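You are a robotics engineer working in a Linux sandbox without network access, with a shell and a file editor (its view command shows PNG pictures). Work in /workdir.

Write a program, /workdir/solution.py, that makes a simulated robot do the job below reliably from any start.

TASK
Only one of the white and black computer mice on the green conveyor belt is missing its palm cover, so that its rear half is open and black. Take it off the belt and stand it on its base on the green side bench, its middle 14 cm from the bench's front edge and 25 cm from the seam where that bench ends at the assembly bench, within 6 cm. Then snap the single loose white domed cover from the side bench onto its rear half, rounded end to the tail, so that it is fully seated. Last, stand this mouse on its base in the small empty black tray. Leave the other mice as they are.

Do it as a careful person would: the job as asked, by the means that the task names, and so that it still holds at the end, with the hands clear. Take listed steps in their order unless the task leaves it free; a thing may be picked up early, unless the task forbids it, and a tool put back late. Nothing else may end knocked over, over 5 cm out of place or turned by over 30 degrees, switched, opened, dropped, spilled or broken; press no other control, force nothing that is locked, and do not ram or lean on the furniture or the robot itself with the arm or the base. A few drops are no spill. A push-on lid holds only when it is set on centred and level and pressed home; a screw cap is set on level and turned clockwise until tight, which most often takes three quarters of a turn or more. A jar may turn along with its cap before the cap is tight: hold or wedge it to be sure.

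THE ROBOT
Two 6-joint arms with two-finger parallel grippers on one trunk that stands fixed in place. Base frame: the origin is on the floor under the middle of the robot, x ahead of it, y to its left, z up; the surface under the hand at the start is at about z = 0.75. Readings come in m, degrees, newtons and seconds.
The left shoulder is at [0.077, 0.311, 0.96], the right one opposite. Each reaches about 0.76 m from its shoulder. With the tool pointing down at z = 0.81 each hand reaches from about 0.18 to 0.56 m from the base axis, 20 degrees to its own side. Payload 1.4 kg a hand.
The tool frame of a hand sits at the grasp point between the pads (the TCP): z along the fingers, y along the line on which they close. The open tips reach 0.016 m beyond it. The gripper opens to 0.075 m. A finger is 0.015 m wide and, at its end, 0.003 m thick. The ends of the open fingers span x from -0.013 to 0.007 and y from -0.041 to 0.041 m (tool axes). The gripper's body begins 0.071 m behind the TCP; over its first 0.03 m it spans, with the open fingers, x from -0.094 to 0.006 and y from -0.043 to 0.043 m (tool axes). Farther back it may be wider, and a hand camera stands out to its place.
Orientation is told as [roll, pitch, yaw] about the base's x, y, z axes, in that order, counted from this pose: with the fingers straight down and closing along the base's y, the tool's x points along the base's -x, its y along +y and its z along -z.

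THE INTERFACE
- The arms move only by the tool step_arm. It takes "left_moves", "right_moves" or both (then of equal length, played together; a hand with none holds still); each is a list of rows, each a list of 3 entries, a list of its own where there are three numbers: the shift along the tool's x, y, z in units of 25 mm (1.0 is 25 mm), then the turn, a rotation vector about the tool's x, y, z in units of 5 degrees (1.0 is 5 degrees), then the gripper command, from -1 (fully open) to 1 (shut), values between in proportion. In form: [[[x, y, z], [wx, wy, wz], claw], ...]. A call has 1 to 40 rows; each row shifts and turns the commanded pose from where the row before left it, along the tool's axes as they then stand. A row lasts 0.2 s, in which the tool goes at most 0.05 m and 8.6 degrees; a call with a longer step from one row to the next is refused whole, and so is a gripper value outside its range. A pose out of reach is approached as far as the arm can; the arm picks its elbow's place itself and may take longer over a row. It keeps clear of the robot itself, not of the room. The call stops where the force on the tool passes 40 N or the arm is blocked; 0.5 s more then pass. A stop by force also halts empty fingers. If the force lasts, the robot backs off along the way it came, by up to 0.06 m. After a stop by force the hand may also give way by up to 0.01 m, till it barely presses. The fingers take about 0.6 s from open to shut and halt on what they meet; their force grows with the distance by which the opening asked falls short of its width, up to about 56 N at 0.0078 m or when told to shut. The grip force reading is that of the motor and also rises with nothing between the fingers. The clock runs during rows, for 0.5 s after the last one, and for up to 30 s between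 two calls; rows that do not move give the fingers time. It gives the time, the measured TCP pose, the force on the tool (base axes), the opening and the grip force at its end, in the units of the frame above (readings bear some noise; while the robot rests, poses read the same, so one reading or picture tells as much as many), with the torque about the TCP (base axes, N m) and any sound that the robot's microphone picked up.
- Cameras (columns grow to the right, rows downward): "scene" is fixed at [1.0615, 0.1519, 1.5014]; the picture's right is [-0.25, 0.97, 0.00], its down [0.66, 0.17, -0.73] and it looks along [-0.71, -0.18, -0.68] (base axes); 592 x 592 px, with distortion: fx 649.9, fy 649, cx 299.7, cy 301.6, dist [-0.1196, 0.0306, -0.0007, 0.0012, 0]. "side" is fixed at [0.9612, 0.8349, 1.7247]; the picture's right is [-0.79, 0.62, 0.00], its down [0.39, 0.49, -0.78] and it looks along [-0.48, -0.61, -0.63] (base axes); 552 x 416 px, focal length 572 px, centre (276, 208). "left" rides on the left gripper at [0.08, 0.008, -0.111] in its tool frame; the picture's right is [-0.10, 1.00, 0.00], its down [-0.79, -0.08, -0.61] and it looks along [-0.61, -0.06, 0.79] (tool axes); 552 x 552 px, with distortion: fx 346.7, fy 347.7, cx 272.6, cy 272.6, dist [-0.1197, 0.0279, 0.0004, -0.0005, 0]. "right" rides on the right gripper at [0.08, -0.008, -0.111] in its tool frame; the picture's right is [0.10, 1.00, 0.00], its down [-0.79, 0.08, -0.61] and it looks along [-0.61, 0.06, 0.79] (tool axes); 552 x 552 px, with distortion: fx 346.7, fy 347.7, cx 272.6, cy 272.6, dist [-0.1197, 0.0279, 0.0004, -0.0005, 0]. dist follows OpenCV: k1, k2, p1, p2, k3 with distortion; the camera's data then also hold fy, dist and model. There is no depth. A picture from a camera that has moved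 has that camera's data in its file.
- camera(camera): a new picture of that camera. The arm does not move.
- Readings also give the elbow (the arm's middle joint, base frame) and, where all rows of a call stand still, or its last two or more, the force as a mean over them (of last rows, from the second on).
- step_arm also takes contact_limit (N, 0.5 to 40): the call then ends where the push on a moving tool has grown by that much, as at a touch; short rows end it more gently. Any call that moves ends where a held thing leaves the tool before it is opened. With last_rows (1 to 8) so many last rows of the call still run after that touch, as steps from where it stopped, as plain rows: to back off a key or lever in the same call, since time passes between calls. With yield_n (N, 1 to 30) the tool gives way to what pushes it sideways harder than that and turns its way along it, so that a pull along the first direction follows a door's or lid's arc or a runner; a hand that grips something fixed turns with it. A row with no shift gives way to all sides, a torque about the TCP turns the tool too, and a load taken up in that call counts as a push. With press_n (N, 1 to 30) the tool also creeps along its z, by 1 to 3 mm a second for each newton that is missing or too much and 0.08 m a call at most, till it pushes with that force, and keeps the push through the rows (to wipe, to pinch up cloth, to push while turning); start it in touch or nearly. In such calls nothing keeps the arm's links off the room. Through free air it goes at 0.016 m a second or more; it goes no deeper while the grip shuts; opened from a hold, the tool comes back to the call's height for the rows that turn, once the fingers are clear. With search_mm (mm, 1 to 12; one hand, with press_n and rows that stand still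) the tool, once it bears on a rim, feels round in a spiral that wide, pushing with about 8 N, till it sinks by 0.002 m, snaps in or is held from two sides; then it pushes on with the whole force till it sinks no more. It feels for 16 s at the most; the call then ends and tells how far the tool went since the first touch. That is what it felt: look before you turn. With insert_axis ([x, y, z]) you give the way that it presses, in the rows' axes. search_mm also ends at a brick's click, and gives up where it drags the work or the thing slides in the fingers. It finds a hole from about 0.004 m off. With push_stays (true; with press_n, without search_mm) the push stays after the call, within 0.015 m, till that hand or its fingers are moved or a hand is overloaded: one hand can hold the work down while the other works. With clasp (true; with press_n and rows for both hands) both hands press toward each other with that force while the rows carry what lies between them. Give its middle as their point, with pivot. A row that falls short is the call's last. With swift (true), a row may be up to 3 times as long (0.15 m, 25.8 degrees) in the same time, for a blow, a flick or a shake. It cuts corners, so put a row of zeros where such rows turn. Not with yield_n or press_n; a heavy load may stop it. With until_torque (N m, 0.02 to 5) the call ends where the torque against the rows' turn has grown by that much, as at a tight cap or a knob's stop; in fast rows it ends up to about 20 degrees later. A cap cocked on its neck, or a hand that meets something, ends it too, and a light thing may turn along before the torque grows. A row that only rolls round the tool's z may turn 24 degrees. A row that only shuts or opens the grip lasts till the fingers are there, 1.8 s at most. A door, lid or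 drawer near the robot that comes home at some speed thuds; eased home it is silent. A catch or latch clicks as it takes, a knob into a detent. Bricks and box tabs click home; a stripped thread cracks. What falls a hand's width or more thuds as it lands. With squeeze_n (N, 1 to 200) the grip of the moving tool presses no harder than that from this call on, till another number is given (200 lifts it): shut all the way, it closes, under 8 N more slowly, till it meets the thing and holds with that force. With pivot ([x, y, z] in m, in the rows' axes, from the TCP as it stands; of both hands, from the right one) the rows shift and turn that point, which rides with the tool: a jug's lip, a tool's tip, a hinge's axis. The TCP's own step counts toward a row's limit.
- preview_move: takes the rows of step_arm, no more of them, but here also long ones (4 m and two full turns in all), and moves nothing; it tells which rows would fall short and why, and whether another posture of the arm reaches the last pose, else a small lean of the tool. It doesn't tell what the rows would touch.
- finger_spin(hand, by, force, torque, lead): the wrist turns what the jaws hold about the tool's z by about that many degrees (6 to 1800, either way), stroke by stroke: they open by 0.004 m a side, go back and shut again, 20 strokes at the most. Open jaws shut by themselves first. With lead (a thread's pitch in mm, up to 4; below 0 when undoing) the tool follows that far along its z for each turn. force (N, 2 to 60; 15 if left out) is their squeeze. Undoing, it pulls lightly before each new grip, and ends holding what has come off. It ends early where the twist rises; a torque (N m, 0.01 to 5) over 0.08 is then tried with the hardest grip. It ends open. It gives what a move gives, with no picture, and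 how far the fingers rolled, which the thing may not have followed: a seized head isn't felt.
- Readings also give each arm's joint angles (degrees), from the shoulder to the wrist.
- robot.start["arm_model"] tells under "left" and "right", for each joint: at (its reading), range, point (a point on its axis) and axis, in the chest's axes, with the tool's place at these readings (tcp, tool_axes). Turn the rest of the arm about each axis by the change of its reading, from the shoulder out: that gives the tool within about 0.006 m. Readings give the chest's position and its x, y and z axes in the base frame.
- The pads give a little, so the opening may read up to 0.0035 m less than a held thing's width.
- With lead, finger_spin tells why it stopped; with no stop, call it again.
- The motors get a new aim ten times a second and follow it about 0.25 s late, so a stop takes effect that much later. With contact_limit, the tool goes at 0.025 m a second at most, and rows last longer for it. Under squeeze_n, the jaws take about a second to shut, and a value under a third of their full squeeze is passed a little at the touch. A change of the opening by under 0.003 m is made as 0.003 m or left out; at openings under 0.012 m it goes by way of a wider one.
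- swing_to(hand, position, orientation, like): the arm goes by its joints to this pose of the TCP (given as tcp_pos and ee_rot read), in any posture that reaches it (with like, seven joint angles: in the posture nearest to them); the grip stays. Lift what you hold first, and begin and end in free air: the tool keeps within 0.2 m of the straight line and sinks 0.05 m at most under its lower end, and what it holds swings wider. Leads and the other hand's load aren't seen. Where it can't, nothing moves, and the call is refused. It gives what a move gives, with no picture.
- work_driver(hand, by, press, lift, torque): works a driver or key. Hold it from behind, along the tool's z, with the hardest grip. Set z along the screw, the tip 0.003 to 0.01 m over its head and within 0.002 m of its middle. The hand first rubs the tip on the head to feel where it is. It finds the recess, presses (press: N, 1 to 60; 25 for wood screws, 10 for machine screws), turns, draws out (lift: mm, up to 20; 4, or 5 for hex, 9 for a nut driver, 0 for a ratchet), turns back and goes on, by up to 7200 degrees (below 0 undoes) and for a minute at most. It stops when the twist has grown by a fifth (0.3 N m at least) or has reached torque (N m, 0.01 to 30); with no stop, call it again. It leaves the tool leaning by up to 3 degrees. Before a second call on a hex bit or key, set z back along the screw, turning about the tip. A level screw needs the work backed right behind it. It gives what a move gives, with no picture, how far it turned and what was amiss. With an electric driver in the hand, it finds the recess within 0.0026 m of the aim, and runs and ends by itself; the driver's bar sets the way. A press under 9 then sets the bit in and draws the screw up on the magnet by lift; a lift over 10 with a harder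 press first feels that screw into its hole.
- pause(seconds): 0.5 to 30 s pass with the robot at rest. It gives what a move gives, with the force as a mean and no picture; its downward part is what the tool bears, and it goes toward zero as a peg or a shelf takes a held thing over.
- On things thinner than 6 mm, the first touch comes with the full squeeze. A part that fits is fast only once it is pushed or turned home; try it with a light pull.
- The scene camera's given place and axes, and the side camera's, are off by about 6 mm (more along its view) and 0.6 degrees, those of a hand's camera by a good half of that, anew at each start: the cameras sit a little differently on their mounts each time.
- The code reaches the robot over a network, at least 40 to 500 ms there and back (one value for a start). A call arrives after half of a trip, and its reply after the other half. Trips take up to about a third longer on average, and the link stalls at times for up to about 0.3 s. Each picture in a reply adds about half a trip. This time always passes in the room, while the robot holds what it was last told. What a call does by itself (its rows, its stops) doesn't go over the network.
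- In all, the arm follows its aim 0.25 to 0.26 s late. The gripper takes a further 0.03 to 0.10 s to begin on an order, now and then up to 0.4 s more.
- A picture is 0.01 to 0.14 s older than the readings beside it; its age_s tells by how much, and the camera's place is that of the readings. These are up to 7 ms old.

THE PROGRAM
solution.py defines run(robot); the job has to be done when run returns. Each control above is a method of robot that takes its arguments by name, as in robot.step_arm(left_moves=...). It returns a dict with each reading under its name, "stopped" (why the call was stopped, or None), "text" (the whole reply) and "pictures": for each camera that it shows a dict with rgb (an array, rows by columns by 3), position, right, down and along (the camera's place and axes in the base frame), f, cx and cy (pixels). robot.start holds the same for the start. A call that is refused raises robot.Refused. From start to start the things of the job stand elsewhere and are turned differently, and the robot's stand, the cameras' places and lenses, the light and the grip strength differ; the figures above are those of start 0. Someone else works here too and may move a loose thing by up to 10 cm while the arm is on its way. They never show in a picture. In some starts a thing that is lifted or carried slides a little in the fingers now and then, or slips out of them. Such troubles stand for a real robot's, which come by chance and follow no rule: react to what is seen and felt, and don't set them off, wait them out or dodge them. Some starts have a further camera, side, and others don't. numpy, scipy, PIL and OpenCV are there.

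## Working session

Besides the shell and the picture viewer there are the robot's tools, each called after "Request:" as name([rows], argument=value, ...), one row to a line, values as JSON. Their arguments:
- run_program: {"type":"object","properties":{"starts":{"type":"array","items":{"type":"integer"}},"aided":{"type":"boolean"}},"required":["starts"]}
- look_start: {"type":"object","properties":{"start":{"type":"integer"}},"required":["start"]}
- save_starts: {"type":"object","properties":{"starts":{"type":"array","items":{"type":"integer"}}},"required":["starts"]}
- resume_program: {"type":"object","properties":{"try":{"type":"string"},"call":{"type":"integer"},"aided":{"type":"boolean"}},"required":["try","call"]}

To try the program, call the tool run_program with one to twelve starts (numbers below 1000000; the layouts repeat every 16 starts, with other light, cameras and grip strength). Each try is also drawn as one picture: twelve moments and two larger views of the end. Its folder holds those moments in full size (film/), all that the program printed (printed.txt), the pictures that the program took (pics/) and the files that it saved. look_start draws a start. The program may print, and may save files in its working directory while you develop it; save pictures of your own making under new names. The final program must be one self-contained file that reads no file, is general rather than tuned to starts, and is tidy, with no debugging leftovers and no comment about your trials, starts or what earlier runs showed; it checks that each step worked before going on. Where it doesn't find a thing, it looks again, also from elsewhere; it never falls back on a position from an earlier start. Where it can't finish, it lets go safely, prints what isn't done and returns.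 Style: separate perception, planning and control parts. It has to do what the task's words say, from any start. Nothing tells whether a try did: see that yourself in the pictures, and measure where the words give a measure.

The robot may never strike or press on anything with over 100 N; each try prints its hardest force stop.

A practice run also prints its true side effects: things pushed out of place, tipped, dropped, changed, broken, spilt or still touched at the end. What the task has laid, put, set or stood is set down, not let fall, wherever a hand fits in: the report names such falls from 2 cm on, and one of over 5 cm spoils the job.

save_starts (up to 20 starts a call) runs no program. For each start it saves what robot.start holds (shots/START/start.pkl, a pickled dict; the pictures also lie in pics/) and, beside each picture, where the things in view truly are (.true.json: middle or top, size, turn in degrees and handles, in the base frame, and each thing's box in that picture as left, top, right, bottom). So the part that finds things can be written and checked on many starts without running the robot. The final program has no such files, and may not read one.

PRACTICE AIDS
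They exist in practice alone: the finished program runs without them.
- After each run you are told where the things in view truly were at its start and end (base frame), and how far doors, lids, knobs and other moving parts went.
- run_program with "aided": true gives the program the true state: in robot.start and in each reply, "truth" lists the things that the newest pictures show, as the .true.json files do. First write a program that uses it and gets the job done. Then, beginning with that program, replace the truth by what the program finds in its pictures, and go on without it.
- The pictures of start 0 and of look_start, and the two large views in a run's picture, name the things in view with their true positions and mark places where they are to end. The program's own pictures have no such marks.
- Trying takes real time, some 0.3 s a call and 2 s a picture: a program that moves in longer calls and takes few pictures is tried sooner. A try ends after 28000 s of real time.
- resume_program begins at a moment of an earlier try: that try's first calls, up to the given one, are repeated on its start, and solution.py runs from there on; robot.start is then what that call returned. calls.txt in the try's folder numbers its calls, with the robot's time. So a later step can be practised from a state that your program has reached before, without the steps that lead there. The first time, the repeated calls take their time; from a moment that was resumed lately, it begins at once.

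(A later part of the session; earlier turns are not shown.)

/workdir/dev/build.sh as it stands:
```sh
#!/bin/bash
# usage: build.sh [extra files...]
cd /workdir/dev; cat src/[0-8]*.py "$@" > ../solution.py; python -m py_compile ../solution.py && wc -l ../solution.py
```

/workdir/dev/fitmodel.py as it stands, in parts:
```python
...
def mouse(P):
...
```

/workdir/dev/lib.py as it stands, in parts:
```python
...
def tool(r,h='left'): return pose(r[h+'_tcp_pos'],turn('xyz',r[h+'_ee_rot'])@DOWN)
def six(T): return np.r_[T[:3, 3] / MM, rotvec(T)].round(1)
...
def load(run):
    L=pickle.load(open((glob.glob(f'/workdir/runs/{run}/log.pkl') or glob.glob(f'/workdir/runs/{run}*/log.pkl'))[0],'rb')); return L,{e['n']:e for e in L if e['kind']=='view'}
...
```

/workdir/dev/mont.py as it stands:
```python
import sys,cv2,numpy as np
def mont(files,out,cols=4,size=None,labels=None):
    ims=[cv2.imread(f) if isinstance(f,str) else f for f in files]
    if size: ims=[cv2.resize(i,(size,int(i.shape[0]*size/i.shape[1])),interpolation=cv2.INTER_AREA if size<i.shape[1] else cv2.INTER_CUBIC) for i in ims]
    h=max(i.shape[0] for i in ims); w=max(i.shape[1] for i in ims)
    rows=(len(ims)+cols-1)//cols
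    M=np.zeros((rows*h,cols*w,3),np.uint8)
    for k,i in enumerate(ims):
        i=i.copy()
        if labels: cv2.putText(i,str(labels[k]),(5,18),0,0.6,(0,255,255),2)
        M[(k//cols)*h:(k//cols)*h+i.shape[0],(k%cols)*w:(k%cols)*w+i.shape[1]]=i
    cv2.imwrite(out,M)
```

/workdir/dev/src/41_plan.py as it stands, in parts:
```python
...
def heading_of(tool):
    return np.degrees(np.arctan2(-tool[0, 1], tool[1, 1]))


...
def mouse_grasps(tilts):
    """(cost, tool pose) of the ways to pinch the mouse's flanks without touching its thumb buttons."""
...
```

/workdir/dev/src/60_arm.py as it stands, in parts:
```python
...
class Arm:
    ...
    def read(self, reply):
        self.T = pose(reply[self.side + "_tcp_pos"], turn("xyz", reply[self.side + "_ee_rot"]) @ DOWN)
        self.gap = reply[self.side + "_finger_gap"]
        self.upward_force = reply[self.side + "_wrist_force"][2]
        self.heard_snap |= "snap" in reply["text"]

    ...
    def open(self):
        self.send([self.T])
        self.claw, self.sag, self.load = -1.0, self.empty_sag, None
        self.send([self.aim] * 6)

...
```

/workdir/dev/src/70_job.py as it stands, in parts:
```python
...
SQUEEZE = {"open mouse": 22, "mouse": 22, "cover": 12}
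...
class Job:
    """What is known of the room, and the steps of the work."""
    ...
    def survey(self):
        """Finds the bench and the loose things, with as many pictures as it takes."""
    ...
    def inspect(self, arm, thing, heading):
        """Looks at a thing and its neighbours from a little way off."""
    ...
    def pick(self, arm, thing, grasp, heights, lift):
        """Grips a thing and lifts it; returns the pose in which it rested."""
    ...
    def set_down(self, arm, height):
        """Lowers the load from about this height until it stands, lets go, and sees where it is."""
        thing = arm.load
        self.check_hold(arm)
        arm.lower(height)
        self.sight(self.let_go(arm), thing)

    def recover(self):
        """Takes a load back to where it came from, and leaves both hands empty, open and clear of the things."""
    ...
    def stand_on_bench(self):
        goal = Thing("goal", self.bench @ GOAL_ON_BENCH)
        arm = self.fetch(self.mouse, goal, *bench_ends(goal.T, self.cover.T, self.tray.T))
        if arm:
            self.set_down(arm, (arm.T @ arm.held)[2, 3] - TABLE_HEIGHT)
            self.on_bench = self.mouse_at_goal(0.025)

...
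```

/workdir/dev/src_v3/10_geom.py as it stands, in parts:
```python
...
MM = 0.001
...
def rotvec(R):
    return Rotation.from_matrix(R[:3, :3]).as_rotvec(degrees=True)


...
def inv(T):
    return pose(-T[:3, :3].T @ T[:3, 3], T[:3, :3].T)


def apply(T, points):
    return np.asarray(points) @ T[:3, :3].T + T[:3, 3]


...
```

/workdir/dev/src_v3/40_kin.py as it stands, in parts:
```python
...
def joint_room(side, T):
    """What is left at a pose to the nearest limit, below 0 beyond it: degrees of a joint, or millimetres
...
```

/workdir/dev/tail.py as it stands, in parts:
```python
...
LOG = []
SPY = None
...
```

```bash
cd /workdir; ls; ls tries 2>/dev/null | tail -30; cat dev/sm.sh; cat dev/calls.py; cat dev/show.py
```

```text
__pycache__
dev
pics
runs
shots
solution.py
start0
#!/bin/bash
# summary of the runs with this prefix
for d in /workdir/runs/$1*; do echo "== $(basename $d)"; grep -E "${2:-TROUBLE|Traceback|Error|^error|^lowered|^in tray|   !|Done|Not done|^end|plan .*(RELAY|None)}" $d/out.txt | cut -c1-${3:-170}; done
from lib import *
L,V=load(sys.argv[1]); a,b=map(int,sys.argv[2].split('-'))
for e in L:
    if e['kind']=='call' and a<=e['n']<=b:
        h='left' if 'left_moves' in e['kw'] or e['kw'].get('camera')=='left' else 'right'; r=e['reply']
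        rows=e['kw'].get(h+'_moves',[])
        print(e['n'],e['name'][:4],h[0],len(rows),rows[-1][2] if rows else '',e['kw'].get('squeeze_n',''),(np.array(r.get(h+'_tcp_pos',[0]))/MM).round(1),'gap %.1f'%(r.get(h+'_finger_gap',0)/MM),r.get(h+'_wrist_force'),[l for l in r['text'].split('\n') if 'heard' in l or 'stopped' in l])
    if e['kind']=='track' and a<=e['n']<=b and e['T'] is not None and V[e['n']].get('tool') is not None:
        G=inv(e['T'])@V[e['n']]['tool']; print('      ',e['what'],'tips',(apply(G,[0,0,.016])/MM).round(1),'rot',rotvec(G@inv(pose((0,0,0),tool_rotation(90,0)))).round(1))
from lib import *
# usage: show.py run:n,n run:n ... [opts]
args=[a for a in sys.argv[1:] if ':' in a and '=' not in a]; opt=eval('dict(%s)'%''.join(a for a in sys.argv[1:] if '=' in a)); cols=opt.pop('cols',3); size=opt.pop('size',480); ims=[]; lab=[]
for a in args:
    run,ns=a.split(':'); L,V=load(run)
    for n in ns.split(','):
        n=max(k for k in V if k<=int(n)); ims.append(overlay(L,V,n,**opt)); lab.append('%s:%d'%(run.split('start')[-1],n))
mont(ims,'m1.png',cols,size,lab)
```

```bash
cd /workdir; ls runs | tail -40; ls runs/022_start234570; cat runs/022_start234570/printed.txt | head; grep -l "click" runs/02[12]*/out.txt; grep -h -B3 "click" runs/02[12]*/out.txt | cut -c1-200 | head -120
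```

```text
013_start4
015_start1
016_start1
017_start0
017_start10
017_start14
017_start15
017_start2
017_start5
017_start6
017_start8
018_start1
019_start1
020_start16
020_start17
020_start22
020_start26
020_start30
020_start31
021_start11
021_start12
021_start13
021_start17
021_start30
021_start31
021_start32
021_start7
021_start9
022_start1005
022_start123457
022_start2018
022_start234570
022_start3027
022_start345675
022_start4036
022_start456796
022_start5045
022_start60054
022_start70071
022_start80088
calls.txt
film
film.png
log.pkl
out.txt
pics
printed.txt
solution.py
Done.
end 153 t=231

runs/021_start13/out.txt
runs/022_start1005/out.txt
runs/022_start234570/out.txt
      . 17 open mouse ['0.88/213', '0.88/213'] [ 0.4  0.2 -0.1 -0.1 -0.1 -0.5]
      . 20 open mouse ['0.87/213', '0.86/213', '0.85/213'] [0.2 0.1 0.  0.  0.  0. ]
      . 22 open mouse ['0.78/212', '0.78/212', '0.77/212'] [-0.2  0.1  0.1 -0.  -0.1 -0.1]
   ! 30 step_arm ['heard: click']
--
      . 25 open mouse ['0.89/213', '0.89/213'] [ 0.4  0.2  0.3 -0.  -0.2  0.3]
      . 29 open mouse ['0.87/213', '0.86/213', '0.85/214'] [ 0.   0.1  0.1 -0.1 -0.   0. ]
      . 31 open mouse ['0.85/214', '0.85/214', '0.87/212'] [ 0.   0.  -0.3 -0.1 -0.   0. ]
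   ! 39 step_arm ['heard: click, click']
--
      . 10 open mouse ['0.95/219', '0.95/219'] [ 0.6  0.7  1.9 -0.1 -0.  -0. ]
      . 12 open mouse ['0.91/240', '0.91/240'] [ 2.1 -0.6 -0.9 -0.1 -0.1 -0.2]
      . 15 open mouse ['0.86/239', '0.86/239'] [ 0.3 -0.  -0.2  0.   0.  -0. ]
   ! 16 step_arm ['heard: click, click']
      . 17 open mouse ['0.85/211', '0.86/213'] [-0.1  1.7 -0.3  0.9  0.1  0.3]
      . 20 open mouse ['0.90/213', '0.89/213', '0.89/212'] [-0.  -0.3  0.1  0.3 -0.  -0.1]
      . 22 open mouse ['0.84/211', '0.84/210', '0.85/213'] [ 0.1 -0.1  0.1  0.1  0.   0.2]
   ! 32 step_arm ['heard: click']
```

```bash
cd /workdir; grep -E "^  plan" runs/02[12]*/out.txt | grep -E "y-[0-9]" | cut -c1-200; cat dev/t8.py dev/t22.py dev/lib.py
```

```text
runs/021_start13/out.txt:  plan 6 open mouse (692 181 766 h-35 l3) left y-38 h89 t30 -> (350 87 750 h-75 l0) z22  room 17
runs/021_start30/out.txt:  plan 3 open mouse (706 161 749 h-29 l0) left y-36 h89 t36 -> (346 94 750 h-82 l0) z22  room 16
runs/021_start30/out.txt:  plan 6 open mouse (715 149 759 h-30 l1) left y-34 h89 t42 -> (346 94 750 h-82 l0) z22  room 31
runs/022_start1005/out.txt:  plan 3 open mouse (674 189 750 h-34 l0) left y-38 h89 t32 -> (341 88 750 h-82 l0) z22  room 30
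runs/022_start1005/out.txt:  plan 6 open mouse (693 183 763 h-35 l3) left y-38 h89 t32 -> (341 88 750 h-82 l0) z22  room 22
runs/022_start234570/out.txt:  plan 3 open mouse (702 190 751 h-3 l0) left y-36 h89 t36 -> (391 190 750 h29 l0) z22  room 32
runs/022_start234570/out.txt:  plan 6 open mouse (695 188 750 h-3 l1) left y-38 h89 t32 -> (391 190 750 h22 l0) z22  room 19
runs/022_start234570/out.txt:  plan 105 mouse (384 190 749 h21 l1) left y-40 h89 t24 -> (421 -156 758 h-78 l1) z36  room 26
runs/022_start5045/out.txt:  plan 3 open mouse (635 130 750 h-65 l0) left y-38 h89 t32 -> (340 121 750 h-82 l0) z22  room 16
runs/022_start5045/out.txt:  plan 9 open mouse (640 128 756 h-62 l0) left y-38 h89 t32 -> (340 121 750 h-82 l0) z22  room 17
runs/022_start80088/out.txt:  plan 3 open mouse (676 194 750 h-26 l0) left y-39 h89 t28 -> (337 93 750 h-81 l0) z22  room 21
runs/022_start80088/out.txt:  plan 6 open mouse (689 179 744 h-26 l2) left y-36 h89 t36 -> (337 93 750 h-89 l0) z22  room 25
from lib import *
def world(s):
    T=truth(s); bx,by=T['side bench']['top'][:2]; bench=flat_pose(bx-.14,by-.24,.75,0)
    m=T['loose-covered mouse']; mouse=Thing('open mouse',flat_pose(*m['centre'][:2],.753,m['yaw'])); cover=Thing('cover',flat_pose(bx,by-.15,.75,-90))
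    tray=Thing('tray',flat_pose(*T['black tray']['top'][:2],.75,T['black tray']['yaw']))
    others=[Thing('mouse',flat_pose(bx+.26,by+.22,.753,-90)),Thing('mouse',flat_pose(bx+.248,by-.093,.753,-105))]
    return bench,mouse,cover,tray,others
def gd(kind,g):
    tip=apply(g if kind!='cover' else SEAT@g,[0,0,.016])/MM; G=g if kind!='cover' else SEAT@g
    return 'y%d h%d t%d'%(tip[1],heading_of(G),np.degrees(np.arccos(min(1,-G[2,2]))).round())
def pd(t,p): return 'NONE' if p is None else '%s %s h%d->%d z%d%s'%(p.side[0],gd(t.kind,p.grasp),wrap(yaw_of(t.T)+90),wrap(yaw_of(p.end)+90),p.height/MM,' RELAY' if p.relay else '')
def whole(bench,mouse,cover,tray,others,rng=None):
    goal=bench@pose((.14,.25,0)); o=[]
    def noisy(T):
        if rng is None: return T
        return pose(T[:3,3]+rng.normal(0,[.004,.004,.004])+[0,0,.003],from_rotvec(rng.normal(0,[2.3,2.3,1.3]))@T[:3,:3])
    def go(t,base,ends,costs,obs):
        for _ in range(3):
            t.T=noisy(level(t.T)); base.T=noisy(level(base.T)); p=plan_carry(t,base.T,ends,costs,bench,obs); o.append(pd(t,p))
            if p is None: return False
            t.T=level(p.end)
            if not p.relay: return True
    if go(mouse,Thing('goal',goal),*bench_ends(goal,cover.T,tray.T),others+[cover,tray]):
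        if not go(cover,mouse,np.array([SEAT]),np.zeros(1),others+[mouse,tray]): return o
        mouse.kind='mouse'
        go(mouse,tray,*tray_ends(),others+[tray])
    return o
if __name__=='__main__':
  for s in range(16):
    t0=time.time(); print(s,' | '.join(whole(*world(s))),round(time.time()-t0,1))
from t8 import *
mode=sys.argv[1]; rng=np.random.default_rng(int(sys.argv[3]) if len(sys.argv)>3 else 1); n=bad=rel=0
for rep in range(int(sys.argv[2])):
  for s in range(16):
    W=world(s); bench,mouse,cover,tray,others=W; tag=''
    if mode!='n':
        t={'m':mouse,'c':cover,'t':tray}[mode[rep%len(mode)]]; T0=t.T
        for _ in range(100):
            a=rng.uniform(0,6.28); t.T=flat_pose(*(T0[:2,3]+rng.uniform(.04,.1)*np.array([np.cos(a),np.sin(a)])),.75,yaw_of(T0)+rng.uniform(-20,20))
            P=apply(t.T,footprint(t.kind)); x=apply(inv(bench),P)
            if clearance(P[None],0,[o for o in [mouse,cover,tray]+others if o is not t])[0]>.015 and x[:,0].min()>0.005 and (t is mouse or x[:,0].max()<.29) and (t is not mouse or x[:,0].min()>.3): break
        tag='%s (%d %d h%d)'%(t.kind,*t.T[:2,3]/MM,wrap(yaw_of(t.T)+90))
    o=whole(*W,rng); n+=1; rel+=any('RELAY' in x for x in o)
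    if 'NONE' in o: bad+=1; print(s,tag,'step',len(o))
print(mode,n,'bad',bad,'relay',rel)
import glob,pickle,json,sys,time
for f in sorted(glob.glob('/workdir/dev/src/[0-8]*.py')): exec(compile(open(f).read(),f,'exec'))
from mont import mont
np.set_printoptions(precision=2,suppress=True,linewidth=200)
def draw(view,shape,T,z=3,crop=110,im=None):
    c=view.pixels(apply(T,np.concatenate([p.points[[0,-1]] for p in shape.values()])).mean(0)*0+apply(T,[0,0,.015]))
    o=np.clip(c.astype(int)-crop,0,view.size-2*crop)
    if im is None:
        im=(255*(view.rgb[o[1]:o[1]+2*crop,o[0]:o[0]+2*crop,::-1]/255)**.7).astype(np.uint8); im=cv2.resize(im,None,fx=z,fy=z,interpolation=cv2.INTER_CUBIC)
    for r in find_edges(view,shape,T,3):
        for p,s in zip((view.pixels(apply(T,r['points']))-o+.5)*z-.5,r['strength']): cv2.circle(im,(int(round(p[0])),int(round(p[1]))),1,(0,0,255) if s>0 else (255,0,255),-1)
    return im
def truth(s):
    out={}
    for f in glob.glob(f'/workdir/shots/{s}/pics/*.true.json'):
        for t in json.load(open(f))['things']: out.setdefault(t['name'],t)
    return out
def tool(r,h='left'): return pose(r[h+'_tcp_pos'],turn('xyz',r[h+'_ee_rot'])@DOWN)
def six(T): return np.r_[T[:3, 3] / MM, rotvec(T)].round(1)
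def jac(side,q):
    T=tool_at(side,q); J=[]
    for e in np.eye(6):
        U=tool_at(side,q+.01*e); J.append(np.r_[(U[:3,3]-T[:3,3]),np.radians(rotvec(U@inv(T)))]/np.radians(.01))
    return np.array(J).T
def toview(e):
    v=View(dict(rgb=cv2.imdecode(e['rgb'],1),right=e['T'][:3,0],down=e['T'][:3,1],along=e['T'][:3,2],position=e['T'][:3,3],f=e['focal'][0],fy=e['focal'][1],cx=e['centre'][0],cy=e['centre'][1],dist=e['dist']))
    v.hidden=np.unpackbits(e['hidden'])[:v.hidden.size].reshape(v.hidden.shape); v.tool=e.get('tool'); v.n=e['n']; v.gap=e.get('gap'); v.mount=e.get('mount'); return v
def load(run):
    L=pickle.load(open((glob.glob(f'/workdir/runs/{run}/log.pkl') or glob.glob(f'/workdir/runs/{run}*/log.pkl'))[0],'rb')); return L,{e['n']:e for e in L if e['kind']=='view'}
def overlay(L,V,n,crop=None,z=1,marks=True):
    v=toview(V[n]); im=(255*(v.rgb[...,::-1]/255)**.75).astype(np.uint8).copy()
    x0,y0,x1,y1=crop or (0,0,*v.size); im=cv2.resize(im[y0:y1,x0:x1],None,fx=z,fy=z,interpolation=cv2.INTER_CUBIC)
    if marks:
        cs,_=cv2.findContours(cv2.resize(v.hidden[y0:y1,x0:x1],None,fx=z,fy=z),cv2.RETR_LIST,cv2.CHAIN_APPROX_SIMPLE); cv2.drawContours(im,cs,-1,(255,0,0),1)
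        F=[e for e in L if e['kind']=='fit' and e['n']==n]; y=36
        for sh in sorted({e['shape'] for e in F}):
            f=max([e for e in F if e['shape']==sh],key=lambda e:e['support']*min(e['count'],60))
            h=[e for e in L if e['kind'] in ('track','find') and e['n']==n and SHAPES[e['what']] is globals()[sh]]
            if h: v.hidden=np.unpackbits(h[0]['hidden'])[:v.hidden.size].reshape(v.hidden.shape)
            for r in find_edges(v,globals()[sh],f['T'],2,4):
                u=v.pixels(apply(f['T'],r['points'])); ok=(r['strength']>.1)&(abs(((u-r['found'])*r['normal']).sum(1))<1)
                for p,k in zip((u-[x0,y0]+.5)*z-.5,ok): cv2.circle(im,(int(round(p[0])),int(round(p[1]))),1,(0,255,0) if k else (0,0,255),-1)
            cv2.putText(im,'%s %.2f %d'%(sh,f['support'],f['count']),(5,y),0,.5,(0,255,255),1); y+=16
    return im
```

```bash
cd /workdir/dev; export OMP_NUM_THREADS=1 OPENBLAS_NUM_THREADS=1; for r in 021_start13 022_start1005 022_start234570 022_start5045 022_start80088 021_start30; do echo "== $r"; n=$(grep -m1 '^lowered' ../runs/$r/out.txt | cut -d' ' -f2); grep -m1 '^lowered' ../runs/$r/out.txt; python calls.py $r $n-$((n+17)) | cut -c1-130 | tail -14; done
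```

```text
== 021_start13
lowered 30 expected 22 went 17 F [1.4, 0.9, 2.0, 3.5, 5.2]
36 step l 3 -1.0  [310.7 -67.5 881.4] gap 75.0 [-2.8, 3.0, 0.9] []
37 came l 0   [0.] gap 0.0 None []
38 step l 22 -1.0  [345.6 111.8 880.3] gap 75.0 [3.5, -2.7, 0.2] []
39 step l 3 -1.0  [345.  112.  879.8] gap 75.0 [-0.3, 0.8, -0.3] []
40 came l 0   [0.] gap 0.0 None []
41 step l 4 -1.0  [359.7  59.5 837.7] gap 75.0 [-2.3, 2.9, 0.4] []
42 step l 3 -1.0  [359.5  59.8 838.2] gap 75.0 [3.0, -3.4, -1.8] []
43 came l 0   [0.] gap 0.0 None []
       open mouse tips [-4.4 24.6 67.8] rot [-0.5  0.   0.1]
44 step l 22 -1.0  [319.6 -82.1 836.4] gap 75.0 [-2.6, 5.7, 0.4] []
45 step l 3 -1.0  [321.1 -84.2 824.3] gap 75.0 [-0.1, 0.3, 1.4] []
46 step l 3 -1.0  [319.9 -83.4 822.1] gap 75.0 [-2.2, 3.3, 0.6] []
47 came l 0   [0.] gap 0.0 None []
       cover tips [ -4.2 -11.1  51.2] rot [ 8.5  1.6 -0.7]
== 022_start1005
lowered 40 expected 24 went 20 F [1.4, 1.2, 2.6, 4.1, 7.0]
45 step l 3 -1.0  [336.4 133.9 835.8] gap 74.9 [0.7, -0.4, -2.3] []
46 step l 30 -1.0  [297.9 -67.2 883. ] gap 74.9 [-2.1, 3.5, -1.2] []
47 step l 3 -1.0  [299.7 -65.4 882.9] gap 74.9 [2.0, -2.3, 0.6] []
48 came l 0   [0.] gap 0.0 None []
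49 step l 25 -1.0  [344.1 116.2 884.7] gap 74.9 [2.9, -2.3, 0.1] []
50 step l 3 -1.0  [344.2 116.7 883.2] gap 74.9 [-1.1, -0.1, -0.5] []
51 came l 0   [0.] gap 0.0 None []
52 step l 5 -1.0  [349.3  62.2 839.3] gap 74.9 [-2.8, 4.4, -0.1] []
53 step l 3 -1.0  [350.9  62.8 839.3] gap 74.9 [1.5, -1.3, -0.6] []
54 came l 0   [0.] gap 0.0 None []
       open mouse tips [-6.6 22.1 69.4] rot [-0.7  0.1 -0.1]
55 step l 23 -1.0  [321.2 -82.1 835.9] gap 74.9 [-1.9, 2.7, 0.6] []
56 step l 3 -1.0  [320.8 -82.  822.4] gap 74.9 [-0.6, 1.7, 0.6] []
57 step l 3 -1.0  [322.3 -82.2 822. ] gap 74.9 [-3.2, 3.9, 1.7] []
== 022_start234570
lowered 32 expected 21 went 24 F [0.1, 1.0, 1.1, 1.9, 4.3]
37 step l 4 -1.0  [346.7 172.1 834.6] gap 75.0 [0.5, -0.5, -3.0] []
38 step l 10 -1.0  [357.4  42.8 878.8] gap 75.0 [-7.8, 6.3, -1.6] []
39 step l 3 -1.0  [358.9  43.2 879. ] gap 75.0 [0.4, -0.9, -0.1] []
40 came l 0   [0.] gap 0.0 None []
41 step l 7 -1.0  [353.2 181.7 879.2] gap 75.0 [3.2, -0.8, 0.2] []
42 step l 3 -1.0  [352.7 181.2 879. ] gap 75.0 [0.9, -0.7, 0.7] []
43 came l 0   [0.] gap 0.0 None []
44 step l 5 -1.0  [407.7 200.7 834.1] gap 75.0 [-2.9, 0.5, -1.0] []
45 step l 3 -1.0  [407.6 200.  833.7] gap 75.0 [-5.8, 0.6, 0.1] []
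46 came l 0   [0.] gap 0.0 None []
       open mouse tips [-1.4 22.6 67.7] rot [-0.  -0.1  0. ]
47 step l 9 -1.0  [371.4  30.2 835.4] gap 75.0 [-3.7, 3.1, 0.0] []
48 step l 4 -1.0  [371.7  30.7 815.6] gap 75.0 [0.1, 0.5, 1.3] []
49 step l 3 -1.0  [371.7  30.7 815.5] gap 75.0 [-1.8, 1.8, 0.9] []
== 022_start5045
lowered 39 expected 24 went 22 F [1.1, -0.2, 0.5, 1.0, 2.0]
44 step l 3 -1.0  [334.3 166.9 836. ] gap 75.0 [-0.3, 0.5, -3.2] []
45 step l 32 -1.0  [304.9 -67.  882.2] gap 75.0 [-4.5, 6.7, -0.8] []
46 step l 3 -1.0  [305.2 -66.7 882.2] gap 75.0 [-3.4, 5.0, -1.3] []
47 came l 0   [0.] gap 0.0 None []
48 step l 26 -1.0  [339.8 157.6 884.4] gap 75.0 [5.4, -5.3, -1.0] []
49 step l 3 -1.0  [339.  156.  882.2] gap 75.0 [-0.1, -0.7, -0.5] []
50 came l 0   [0.] gap 0.0 None []
51 step l 5 -1.0  [349.1  97.  837.6] gap 75.0 [-5.4, 5.1, 0.1] []
52 step l 3 -1.0  [348.4  96.3 838.2] gap 75.0 [3.8, -3.0, -0.9] []
53 came l 0   [0.] gap 0.0 None []
       open mouse tips [-7.2 22.  68.5] rot [-0.5 -0.3  0.2]
54 step l 25 -1.0  [318.2 -82.7 834.7] gap 75.0 [-2.3, 4.4, 0.9] []
55 step l 3 -1.0  [319.3 -82.6 821.2] gap 75.0 [-1.1, 1.8, 1.7] []
56 step l 3 -1.0  [319.3 -82.8 822.2] gap 75.0 [-3.5, 3.5, 0.3] []
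== 022_start80088
lowered 41 expected 25 went 29 F [1.1, 1.0, 2.5, 1.7, 4.5]
46 step l 4 -1.0  [341.  136.4 834.5] gap 75.0 [0.5, 0.2, -2.7] []
47 step l 33 -1.0  [282.8 -64.1 879.3] gap 75.0 [-3.4, 5.4, -0.6] []
48 step l 3 -1.0  [284.7 -65.5 882.1] gap 75.0 [3.1, -3.6, 0.6] []
49 came l 0   [0.] gap 0.0 None []
50 step l 27 -1.0  [340.1 133.7 881.6] gap 75.0 [3.4, -3.6, 0.4] []
51 step l 3 -1.0  [339.7 135.5 878.9] gap 75.0 [-2.3, 0.7, 0.5] []
52 came l 0   [0.] gap 0.0 None []
53 step l 5 -1.0  [338.1  73.5 836. ] gap 75.0 [-2.0, 2.7, 0.1] []
54 step l 3 -1.0  [339.7  74.  834.7] gap 75.0 [0.1, 0.1, 2.1] []
55 came l 0   [0.] gap 0.0 None []
       open mouse tips [ 2.8 21.9 67.9] rot [0.2 0.  0.2]
56 step l 24 -1.0  [321.5 -63.  833.8] gap 75.0 [-2.6, 3.9, -0.3] []
57 step l 3 -1.0  [321.3 -64.1 815.7] gap 75.0 [1.8, -1.3, 2.0] []
58 step l 3 -1.0  [321.1 -63.5 814.6] gap 75.0 [3.5, -3.8, -0.6] []
== 021_start30
lowered 38 expected 23 went 19 F [0.8, 1.7, 0.8, 2.7, 5.1]
43 step l 3 -1.0  [341.7 139.1 834.1] gap 75.1 [-0.4, -1.0, -1.8] []
44 step l 32 -1.0  [290.8 -59.5 886.1] gap 75.1 [-3.7, 5.0, -1.4] []
45 step l 3 -1.0  [291.4 -59.4 887.1] gap 75.1 [4.5, -4.6, 0.0] []
46 came l 0   [0.] gap 0.0 None []
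47 step l 25 -1.0  [342.7 127.9 888.1] gap 75.1 [3.2, -3.2, -0.1] []
48 step l 3 -1.0  [342.9 128.1 887.6] gap 75.1 [-3.7, 1.4, 0.5] []
49 came l 0   [0.] gap 0.0 None []
50 step l 5 -1.0  [353.9  68.3 835.7] gap 75.1 [-2.6, 5.1, 0.1] []
51 step l 3 -1.0  [353.8  67.2 835.4] gap 75.1 [-4.1, 2.9, 0.7] []
52 came l 0   [0.] gap 0.0 None []
       open mouse tips [-1.7 22.9 68.4] rot [-0.4  0.1  0.2]
53 step l 23 -1.0  [319.8 -75.4 835.2] gap 75.1 [-2.2, 4.6, 0.0] []
54 step l 3 -1.0  [320.  -74.3 820.6] gap 75.1 [-5.1, 7.2, -0.4] []
55 step l 3 -1.0  [319.7 -74.9 821.6] gap 75.1 [0.4, -1.2, -1.4] []
```

```bash
cd /workdir/dev; export OMP_NUM_THREADS=1 OPENBLAS_NUM_THREADS=1; cat > t24.py <<'E'
from lib import *
# touch-down details for every first set-down
for run in sys.argv[1:]:
    L,V=load(run); txt=open(glob.glob(f'/workdir/runs/{run}*/out.txt')[0]).read().split('\n')
    low=[l for l in txt if l.startswith('lowered')][0]; n=int(low.split()[1]); pl=[l for l in txt if l.startswith('  plan') and int(l.split()[1])<n][-1]
    tr=[e for e in L if e['kind']=='track' and e['T'] is not None]
    before=[e for e in tr if e['n']<n][-1]; after=[e for e in tr if e['n']>n][0]
    h='left' if ' left ' in pl else 'right'
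    C=[e for e in L if e['kind']=='call' and before['n']<e['n']<=n]
    held=inv(V[before['n']]['tool'])@before['T']
    rel=[six(inv(after['T'])@tool(e['reply'],h)@held) for e in C]
    print(run,pl.split(')')[1][:22],'click' if any('click' in e['reply']['text'] for e in C) else '     ','tilt',rel[-4][3:5],'z',[r[2] for r in rel[-5:]],'F',[e['reply'][h+'_wrist_force'][2] for e in C[-5:]])
E
python t24.py 021_start13 022_start1005 022_start234570 022_start5045 022_start80088 021_start30 022_start2018 022_start3027 022_start4036 022_start60054 022_start123457 022_start345675 022_start456796 | sed 's/np.float64//g'
```

```text
021_start13  left y-38 h89 t30 ->  click tilt [ 0.3 -0.6] z [(3.4), (1.1), (-0.5), (-0.6), (-1.1)] F [1.4, 0.9, 2.0, 3.5, 5.2]
022_start1005  left y-38 h89 t32 ->  click tilt [ 1.4 -0.8] z [(2.7), (0.5), (-0.3), (-0.9), (-1.3)] F [1.4, 1.2, 2.6, 4.1, 7.0]
022_start234570  left y-38 h89 t32 ->  click tilt [ 0.2 -0.4] z [(4.6), (3.1), (1.3), (-0.8), (-1.2)] F [0.1, 1.0, 1.1, 1.9, 4.3]
022_start5045  left y-38 h89 t32 ->        tilt [-0.6 -0.3] z [(4.2), (1.5), (1.1), (-0.3), (-0.7)] F [1.1, -0.2, 0.5, 1.0, 2.0]
022_start80088  left y-36 h89 t36 ->        tilt [-1.7  1.5] z [(3.7), (2.1), (1.8), (-0.7), (-1.1)] F [1.1, 1.0, 2.5, 1.7, 4.5]
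021_start30  left y-34 h89 t42 ->        tilt [-0.2  0.2] z [(3.7), (3.8), (1.4), (-0.4), (-0.9)] F [0.8, 1.7, 0.8, 2.7, 5.1]
022_start2018  left y20 h-89 t24 ->        tilt [-1.2  0.5] z [(1.7), (0.5), (-0.3), (-0.8), (-1.0)] F [-1.2, -0.6, 2.7, 3.5, 5.5]
022_start3027  left y29 h89 t32 -> (       tilt [ 4.  -0.1] z [(2.9), (0.9), (-1.4), (-2.8), (-2.9)] F [3.1, 2.9, 2.1, 3.0, 5.0]
022_start4036  left y25 h89 t24 -> (       tilt [-1.3  0.6] z [(3.6), (2.1), (0.2), (0.0), (-0.5)] F [-0.1, 1.5, 2.7, 3.7, 6.2]
022_start60054  left y20 h-89 t36 ->        tilt [-5.  -0.1] z [(14.2), (12.8), (10.7), (9.5), (8.2)] F [-0.8, 0.3, -0.1, 0.4, 0.7]
022_start123457  left y20 h89 t8 -> (2       tilt [ 5.7 -3.1] z [(7.4), (7.2), (6.0), (4.8), (3.4)] F [0.2, 0.5, 1.2, 3.6, 3.1]
022_start345675  left y25 h89 t24 -> (       tilt [-1.8  0.1] z [(5.2), (2.8), (0.5), (-0.2), (-0.6)] F [1.6, 0.7, 0.8, 2.5, 5.3]
022_start456796  left y25 h89 t24 -> (       tilt [0.8 4.8] z [(5.9), (4.1), (2.7), (1.3), (0.1)] F [1.1, 0.5, 0.1, 1.5, 4.4]
```

```bash
cd /workdir/dev; export OMP_NUM_THREADS=1 OPENBLAS_NUM_THREADS=1; cat > exp4.py <<'E'

def _run(robot):
    job = Job(robot); job.survey(); job.stand_on_bench(); arm = job.arms[job.working]
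    for rep in range(2):
        for sq in (22, 13):
            for tilt in (24, 32, 40, 44, 47):
                G = [g for c, g in mouse_grasps((tilt,)) if apply(g, [0, 0, .016])[1] < 0 and heading_of(g) > 0][0]
                if joint_room(arm.side, job.mouse.T @ G) < 1: print('EXP', tilt, 'no room'); continue
                SQUEEZE['open mouse'] = sq; n0 = SPY.n
                try:
                    job.pick(arm, job.mouse, G, (30 * MM, 15 * MM, 0), 14 * MM); n1 = SPY.n
                    H = inv(arm.held)
                    job.set_down(arm, 14 * MM)
                except Trouble as e:
                    print('EXP', tilt, sq, e); job.recover(); job.inspect(arm, job.mouse, heading_of(arm.T)); continue
                C = [e for e in LOG if e['kind'] == 'call' and e['n'] > n0]
                print('EXP', tilt, sq, 'tips', apply(H, [0, 0, .016]) / MM, 'rot', rotvec(H @ inv(G)), 'clicks', [('pick' if e['n'] <= n1 else 'down', e['reply']['text'].count('click')) for e in C if 'click' in e['reply']['text']], 'F', max(e['reply'].get(arm.side + '_wrist_force', [0] * 3)[2] for e in C if e['n'] > n1))
E
./build.sh tail.py exp4.py
```

```text
1531 ../solution.py
```

Request:
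run_program(starts=[1005,30])

```text
start 1005: the program ran to its end; ended at 597 s after 543 calls; force stops 0; side effects: none; picture: runs/023_start1005/film.png
truly, at the start (base frame, m): loose-covered mouse middle [0.686, 0.186, 0.772], turned -125.0 degrees; side bench top [0.34, 0.08, 0.75], turned -90.0 degrees; black tray top [0.356, -0.279, 0.754], turned 98.0 degrees; bag of light guides middle [0.355, 0.5, 0.798], turned -90.0 degrees; white palm cover middle [0.34, -0.07, 0.762], turned -90.0 degrees; black parts tray middle [0.356, -0.279, 0.76], turned 98.0 degrees; left mouse button middle [0.554, 0.639, 0.78], turned to -0.0 degrees (shut 0.0, open 1.0); scroll wheel middle [0.55, 0.659, 0.777], turned to -0.0 degrees (shut 0.0, open 360.0); frosted light guide middle [0.515, -0.215, 0.757], turned -81.0 degrees; yellow speed button middle [0.574, 0.653, 0.787], slid to -0.0 (shut 0.0, open 0.001); right mouse button middle [0.562, 0.674, 0.78], turned to -0.0 degrees (shut 0.0, open 1.0); frosted light guide middle [0.53, -0.238, 0.759], turned 0.0 degrees; finished mouse middle [0.584, 0.65, 0.772], turned -104.0 degrees; frosted light guide middle [0.543, -0.225, 0.752], turned -157.0 degrees; frosted light guide middle [0.545, -0.239, 0.758], turned -134.0 degrees; frosted light guide middle [0.548, -0.251, 0.76], turned -110.0 degrees
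truly, at the end (base frame, m): loose-covered mouse middle [0.295, 0.123, 0.769], turned -174.0 degrees; side bench top [0.34, 0.08, 0.75], turned -90.0 degrees; black tray top [0.356, -0.279, 0.754], turned 98.0 degrees; scroll wheel middle [0.291, 0.157, 0.774], turned to -0.0 degrees (shut 0.0, open 360.0); right mouse button middle [0.31, 0.151, 0.777], turned to -0.0 degrees (shut 0.0, open 1.0); left mouse button middle [0.274, 0.147, 0.777], turned to -0.0 degrees (shut 0.0, open 1.0); yellow speed button middle [0.294, 0.132, 0.784], slid to -0.0 (shut 0.0, open 0.001); yellow thumb button middle [0.263, 0.132, 0.772], slid to -0.0 (shut 0.0, open 0.001); frosted light guide middle [0.296, 0.112, 0.778], turned -174.0 degrees; white palm cover middle [0.34, -0.07, 0.762], turned -90.0 degrees; black parts tray middle [0.356, -0.279, 0.76], turned 98.0 degrees; left mouse button middle [0.574, 0.282, 0.78], turned to -0.0 degrees (shut 0.0, open 1.0); scroll wheel middle [0.566, 0.3, 0.777], turned to -0.0 degrees (shut 0.0, open 360.0); scroll wheel middle [0.555, -0.004, 0.777], turned to -0.0 degrees (shut 0.0, open 360.0); right mouse button middle [0.568, 0.011, 0.78], turned to -0.0 degrees (shut 0.0, open 1.0); right mouse button middle [0.574, 0.318, 0.78], turned to -0.0 degrees (shut 0.0, open 1.0)
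truly, parts that move: left mouse button turns from 0 (shut) to 1 (open) degrees: -0 at the start, -0 to -0 on the way, -0 at the end; scroll wheel turns from 0 (shut) to 360 (open) degrees: -0 at the start, -0 to -0 on the way, -0 at the end; yellow speed button slides from 0 (shut) to 1 (open) mm: -0 at the start, -0 to -0 on the way, -0 at the end; right mouse button turns from 0 (shut) to 1 (open) degrees: -0 at the start, -0 to -0 on the way, -0 at the end; yellow thumb button slides from 0 (shut) to 1 (open) mm: -0 at the start, -0 to -0 on the way, -0 at the end; left mouse button turns from 0 (shut) to 1 (open) degrees: -0 at the start, -0 to -0 on the way, -0 at the end; scroll wheel turns from 0 (shut) to 360 (open) degrees: -0 at the start, -0 to -0 on the way, -0 at the end; right mouse button turns from 0 (shut) to 1 (open) degrees: -0 at the start, -0 to -0 on the way, -0 at the end
end 543 t=596

start 30: the program ran to its end; ended at 614 s after 545 calls; force stops 0; side effects: none; picture: runs/023_start30/film.png
truly, at the start (base frame, m): loose-covered mouse middle [0.714, 0.155, 0.772], turned -119.0 degrees; side bench top [0.34, 0.08, 0.75], turned -90.0 degrees; black tray top [0.38, -0.287, 0.754], turned -72.0 degrees; white palm cover middle [0.34, -0.07, 0.762], turned -90.0 degrees; black parts tray middle [0.38, -0.287, 0.76], turned -72.0 degrees; frosted light guide middle [0.515, -0.215, 0.757], turned -81.0 degrees; frosted light guide middle [0.53, -0.238, 0.759], turned 0.0 degrees; frosted light guide middle [0.543, -0.225, 0.752], turned -157.0 degrees; frosted light guide middle [0.545, -0.239, 0.758], turned -134.0 degrees; frosted light guide middle [0.548, -0.251, 0.76], turned -110.0 degrees; frosted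 light guide middle [0.555, -0.264, 0.77], turned -180.0 degrees; frosted light guide middle [0.556, -0.268, 0.761], turned -111.0 degrees; frosted light guide middle [0.57, -0.252, 0.767], turned 52.0 degrees; left mouse button middle [0.558, -0.024, 0.78], turned to -0.0 degrees (shut 0.0, open 1.0); frosted light guide middle [0.562, -0.274, 0.754], turned -131.0 degrees; yellow thumb button middle [0.568, -0.04, 0.775], slid to -0.0 (shut 0.0, open 0.001)
truly, at the end (base frame, m): loose-covered mouse middle [0.32, 0.109, 0.769], turned -169.0 degrees; side bench top [0.34, 0.08, 0.75], turned -90.0 degrees; black tray top [0.38, -0.287, 0.754], turned -72.0 degrees; scroll wheel middle [0.314, 0.143, 0.774], turned to -0.0 degrees (shut 0.0, open 360.0); right mouse button middle [0.333, 0.139, 0.777], turned to -0.0 degrees (shut 0.0, open 1.0); yellow speed button middle [0.319, 0.119, 0.784], slid to -0.0 (shut 0.0, open 0.001); left mouse button middle [0.297, 0.132, 0.777], turned to -0.0 degrees (shut 0.0, open 1.0); yellow thumb button middle [0.288, 0.116, 0.772], slid to -0.0 (shut 0.0, open 0.001); frosted light guide middle [0.322, 0.099, 0.778], turned -169.0 degrees; white palm cover middle [0.34, -0.07, 0.762], turned -90.0 degrees; black parts tray middle [0.38, -0.287, 0.76], turned -72.0 degrees; left mouse button middle [0.574, 0.282, 0.78], turned to -0.0 degrees (shut 0.0, open 1.0); scroll wheel middle [0.555, -0.004, 0.777], turned to -0.0 degrees (shut 0.0, open 360.0); scroll wheel middle [0.566, 0.3, 0.777], turned to -0.0 degrees (shut 0.0, open 360.0); right mouse button middle [0.568, 0.011, 0.78], turned to -0.0 degrees (shut 0.0, open 1.0); yellow thumb button middle [0.588, 0.269, 0.775], slid to -0.0 (shut 0.0, open 0.001)
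truly, parts that move: left mouse button turns from 0 (shut) to 1 (open) degrees: -0 at the start, -0 to -0 on the way, -0 at the end; yellow thumb button slides from 0 (shut) to 1 (open) mm: -0 at the start, -0 to -0 on the way, -0 at the end; left mouse button turns from 0 (shut) to 1 (open) degrees: -0 at the start, -0 to -0 on the way, -0 at the end; left mouse button turns from 0 (shut) to 1 (open) degrees: -0 at the start, -0 to -0 on the way, -0 at the end; right mouse button turns from 0 (shut) to 1 (open) degrees: -0 at the start, -0 to -0 on the way, -0 at the end; scroll wheel turns from 0 (shut) to 360 (open) degrees: -0 at the start, -0 to -0 on the way, -0 at the end; right mouse button turns from 0 (shut) to 1 (open) degrees: -0 at the start, -0 to -0 on the way, -0 at the end; scroll wheel turns from 0 (shut) to 360 (open) degrees: -0 at the start, -0 to -0 on the way, -0 at the end
end 545 t=614
```

```bash
cd /workdir/dev; ./sm.sh 023 'EXP|click' 170; ./build.sh tail.py
```

```text
== 023_start1005
   ! 32 step_arm ['heard: click']
   ! 59 step_arm ['heard: click']
EXP 24 22 tips [ -0.4 -41.1   4.6] rot [ 0.   0.1 -0.4] clicks [('down', 1)] F 3.0
   ! 83 step_arm ['heard: click, click']
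EXP 32 22 tips [  0.3 -38.1   6.6] rot [-0.3 -0.   0.4] clicks [('down', 2)] F 5.3
   ! 107 step_arm ['heard: click']
EXP 40 22 tips [  0.2 -34.6   5.8] rot [ 0.1 -0.1  0.2] clicks [('down', 1)] F 6.1
   ! 133 step_arm ['heard: click, click']
EXP 44 22 tips [  0.1 -33.4   7.8] rot [0.3 0.1 1.1] clicks [('down', 2)] F 7.7
EXP 47 22 tips [  0.1 -33.5   7.9] rot [ 0.2  0.4 -0.2] clicks [] F 5.3
EXP 24 13 tips [  0.1 -41.2   4.9] rot [-0.2 -0.1  0.2] clicks [] F 4.5
   ! 212 step_arm ['heard: click, click']
EXP 32 13 tips [  0.1 -37.6   6. ] rot [-0.3 -0.   0.4] clicks [('down', 2)] F 7.4
   ! 236 step_arm ['heard: click']
   ! 237 step_arm ['heard: click']
EXP 40 13 tips [ -0.  -34.7   7. ] rot [-0.1  0.1  0.2] clicks [('down', 1), ('down', 1)] F 6.0
   ! 261 step_arm ['heard: click']
EXP 44 13 tips [  0.2 -33.9   8.8] rot [ 0.1 -0.3  1.1] clicks [('down', 1)] F 6.0
   ! 287 step_arm ['heard: click, click']
EXP 47 13 tips [  0.  -33.3   9.9] rot [0.2 0.3 1.2] clicks [('down', 2)] F 5.1
EXP 24 22 tips [ -0.2 -41.9   4. ] rot [-0.3 -0.1 -0.4] clicks [] F 5.8
EXP 32 22 tips [ -0.  -39.    6.1] rot [-0.4  0.1 -0.1] clicks [] F 4.4
EXP 40 22 tips [  0.4 -33.7   7.9] rot [ 0.1 -0.2  0.1] clicks [] F 4.5
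   ! 385 step_arm ['heard: click']
   ! 386 step_arm ['heard: click']
EXP 44 22 tips [  0.3 -34.4   6.6] rot [-0.  -0.2  0.7] clicks [('down', 1), ('down', 1)] F 6.6
EXP 47 22 tips [  0.2 -34.    6.9] rot [ 0.1 -0.3 -0.1] clicks [] F 6.3
   ! 436 step_arm ['heard: click']
EXP 24 13 tips [ -0.1 -41.    5.2] rot [ 0.   0.1 -0.4] clicks [('down', 1)] F 6.5
   ! 461 step_arm ['heard: click']
EXP 32 13 tips [  0.1 -38.5   7.6] rot [-0.2  0.4  1.1] clicks [('down', 1)] F 6.3
   ! 486 step_arm ['heard: click, click']
EXP 40 13 tips [  0.2 -34.9   7.3] rot [ 0.2 -0.4  0.3] clicks [('down', 2)] F 6.8
   ! 513 step_arm ['heard: click']
   ! 514 step_arm ['heard: click']
EXP 44 13 tips [ -0.  -34.2   7.3] rot [-0.  -0.3 -0.6] clicks [('down', 1), ('down', 1)] F 7.3
   ! 538 step_arm ['heard: click, click']
EXP 47 13 tips [  0.1 -34.2   9.8] rot [0.4 0.1 0.8] clicks [('down', 2)] F 8.9
== 023_start30
   ! 56 step_arm ['heard: click, click']
EXP 24 22 tips [ -0.4 -41.    5.1] rot [ 0.1 -0.1 -0.4] clicks [('down', 2)] F 4.8
   ! 84 step_arm ['heard: click']
EXP 32 22 tips [ -0.5 -36.9   7.7] rot [-0.   0.3  0.1] clicks [('down', 1)] F 4.6
   ! 108 step_arm ['heard: click']
EXP 40 22 tips [ -0.3 -34.1   7.3] rot [ 0.5 -0.  -0.5] clicks [('down', 1)] F 5.9
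   ! 134 step_arm ['heard: click']
EXP 44 22 tips [ -0.4 -33.7   7.7] rot [ 0.3 -0.1  0.1] clicks [('down', 1)] F 4.1
EXP 47 22 tips [ -0.4 -34.    6.5] rot [ 0.1  0.1 -0.1] clicks [] F 4.0
   ! 187 step_arm ['heard: click, click']
EXP 24 13 tips [ -0.8 -41.1   5.2] rot [ 0.   0.1 -1.1] clicks [('down', 2)] F 5.0
   ! 210 step_arm ['heard: click']
   ! 211 step_arm ['heard: click']
EXP 32 13 tips [ -0.5 -38.6   6. ] rot [-0.2  0.2  0.5] clicks [('down', 1), ('down', 1)] F 4.7
   ! 235 step_arm ['heard: click']
EXP 40 13 tips [ -0.3 -33.4   7.3] rot [0.5 0.3 0.2] clicks [('down', 1)] F 5.0
   ! 264 step_arm ['heard: click']
EXP 44 13 tips [ -0.4 -33.7   7.5] rot [0.3 0.1 0.1] clicks [('down', 1)] F 6.6
   ! 289 step_arm ['heard: click, click']
EXP 47 13 tips [ -0.3 -32.7   6.9] rot [ 0.4  0.1 -0.5] clicks [('down', 2)] F 4.5
EXP 24 22 tips [ -0.9 -41.7   5.1] rot [-0.3  0.3 -0.4] clicks [] F 3.5
EXP 32 22 tips [ -0.5 -36.9   6.1] rot [ 0.  -0.2 -0.6] clicks [] F 4.9
EXP 40 22 tips [ -0.3 -34.9   6.5] rot [ 0.2 -0.1 -1.4] clicks [] F 5.0
EXP 44 22 tips [ -0.4 -33.4   6.6] rot [ 0.3 -0.1 -0.8] clicks [] F 5.1
EXP 47 22 tips [ -0.2 -32.2   7.7] rot [ 0.3 -0.  -0.1] clicks [] F 4.8
   ! 441 step_arm ['heard: click']
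   ! 442 step_arm ['heard: click']
EXP 24 13 tips [ -0.9 -42.1   5.5] rot [-0.3  0.1 -0.7] clicks [('down', 1), ('down', 1)] F 5.1
   ! 467 step_arm ['heard: click, click']
EXP 32 13 tips [ -0.4 -38.    6.2] rot [ 0.1  0.1 -0.9] clicks [('down', 2)] F 6.3
   ! 493 step_arm ['heard: click, click']
EXP 40 13 tips [ -0.3 -35.2   7.3] rot [ 0.3  0.1 -0.2] clicks [('down', 2)] F 6.9
EXP 44 13 tips [ -0.6 -31.8   9.8] rot [0.6 0.5 0.5] clicks [] F 4.9
   ! 540 step_arm ['heard: click']
   ! 541 step_arm ['heard: click']
EXP 47 13 tips [ -0.4 -33.7   8.6] rot [0.3 0.2 0.3] clicks [('down', 1), ('down', 1)] F 6.8
1514 ../solution.py
```

```bash
cd /workdir/dev; export OMP_NUM_THREADS=1 OPENBLAS_NUM_THREADS=1; sed -i 's/for sq in (22, 13)/for sq in (32, 48)/' exp4.py; ./build.sh tail.py exp4.py
```

```text
1531 ../solution.py
```

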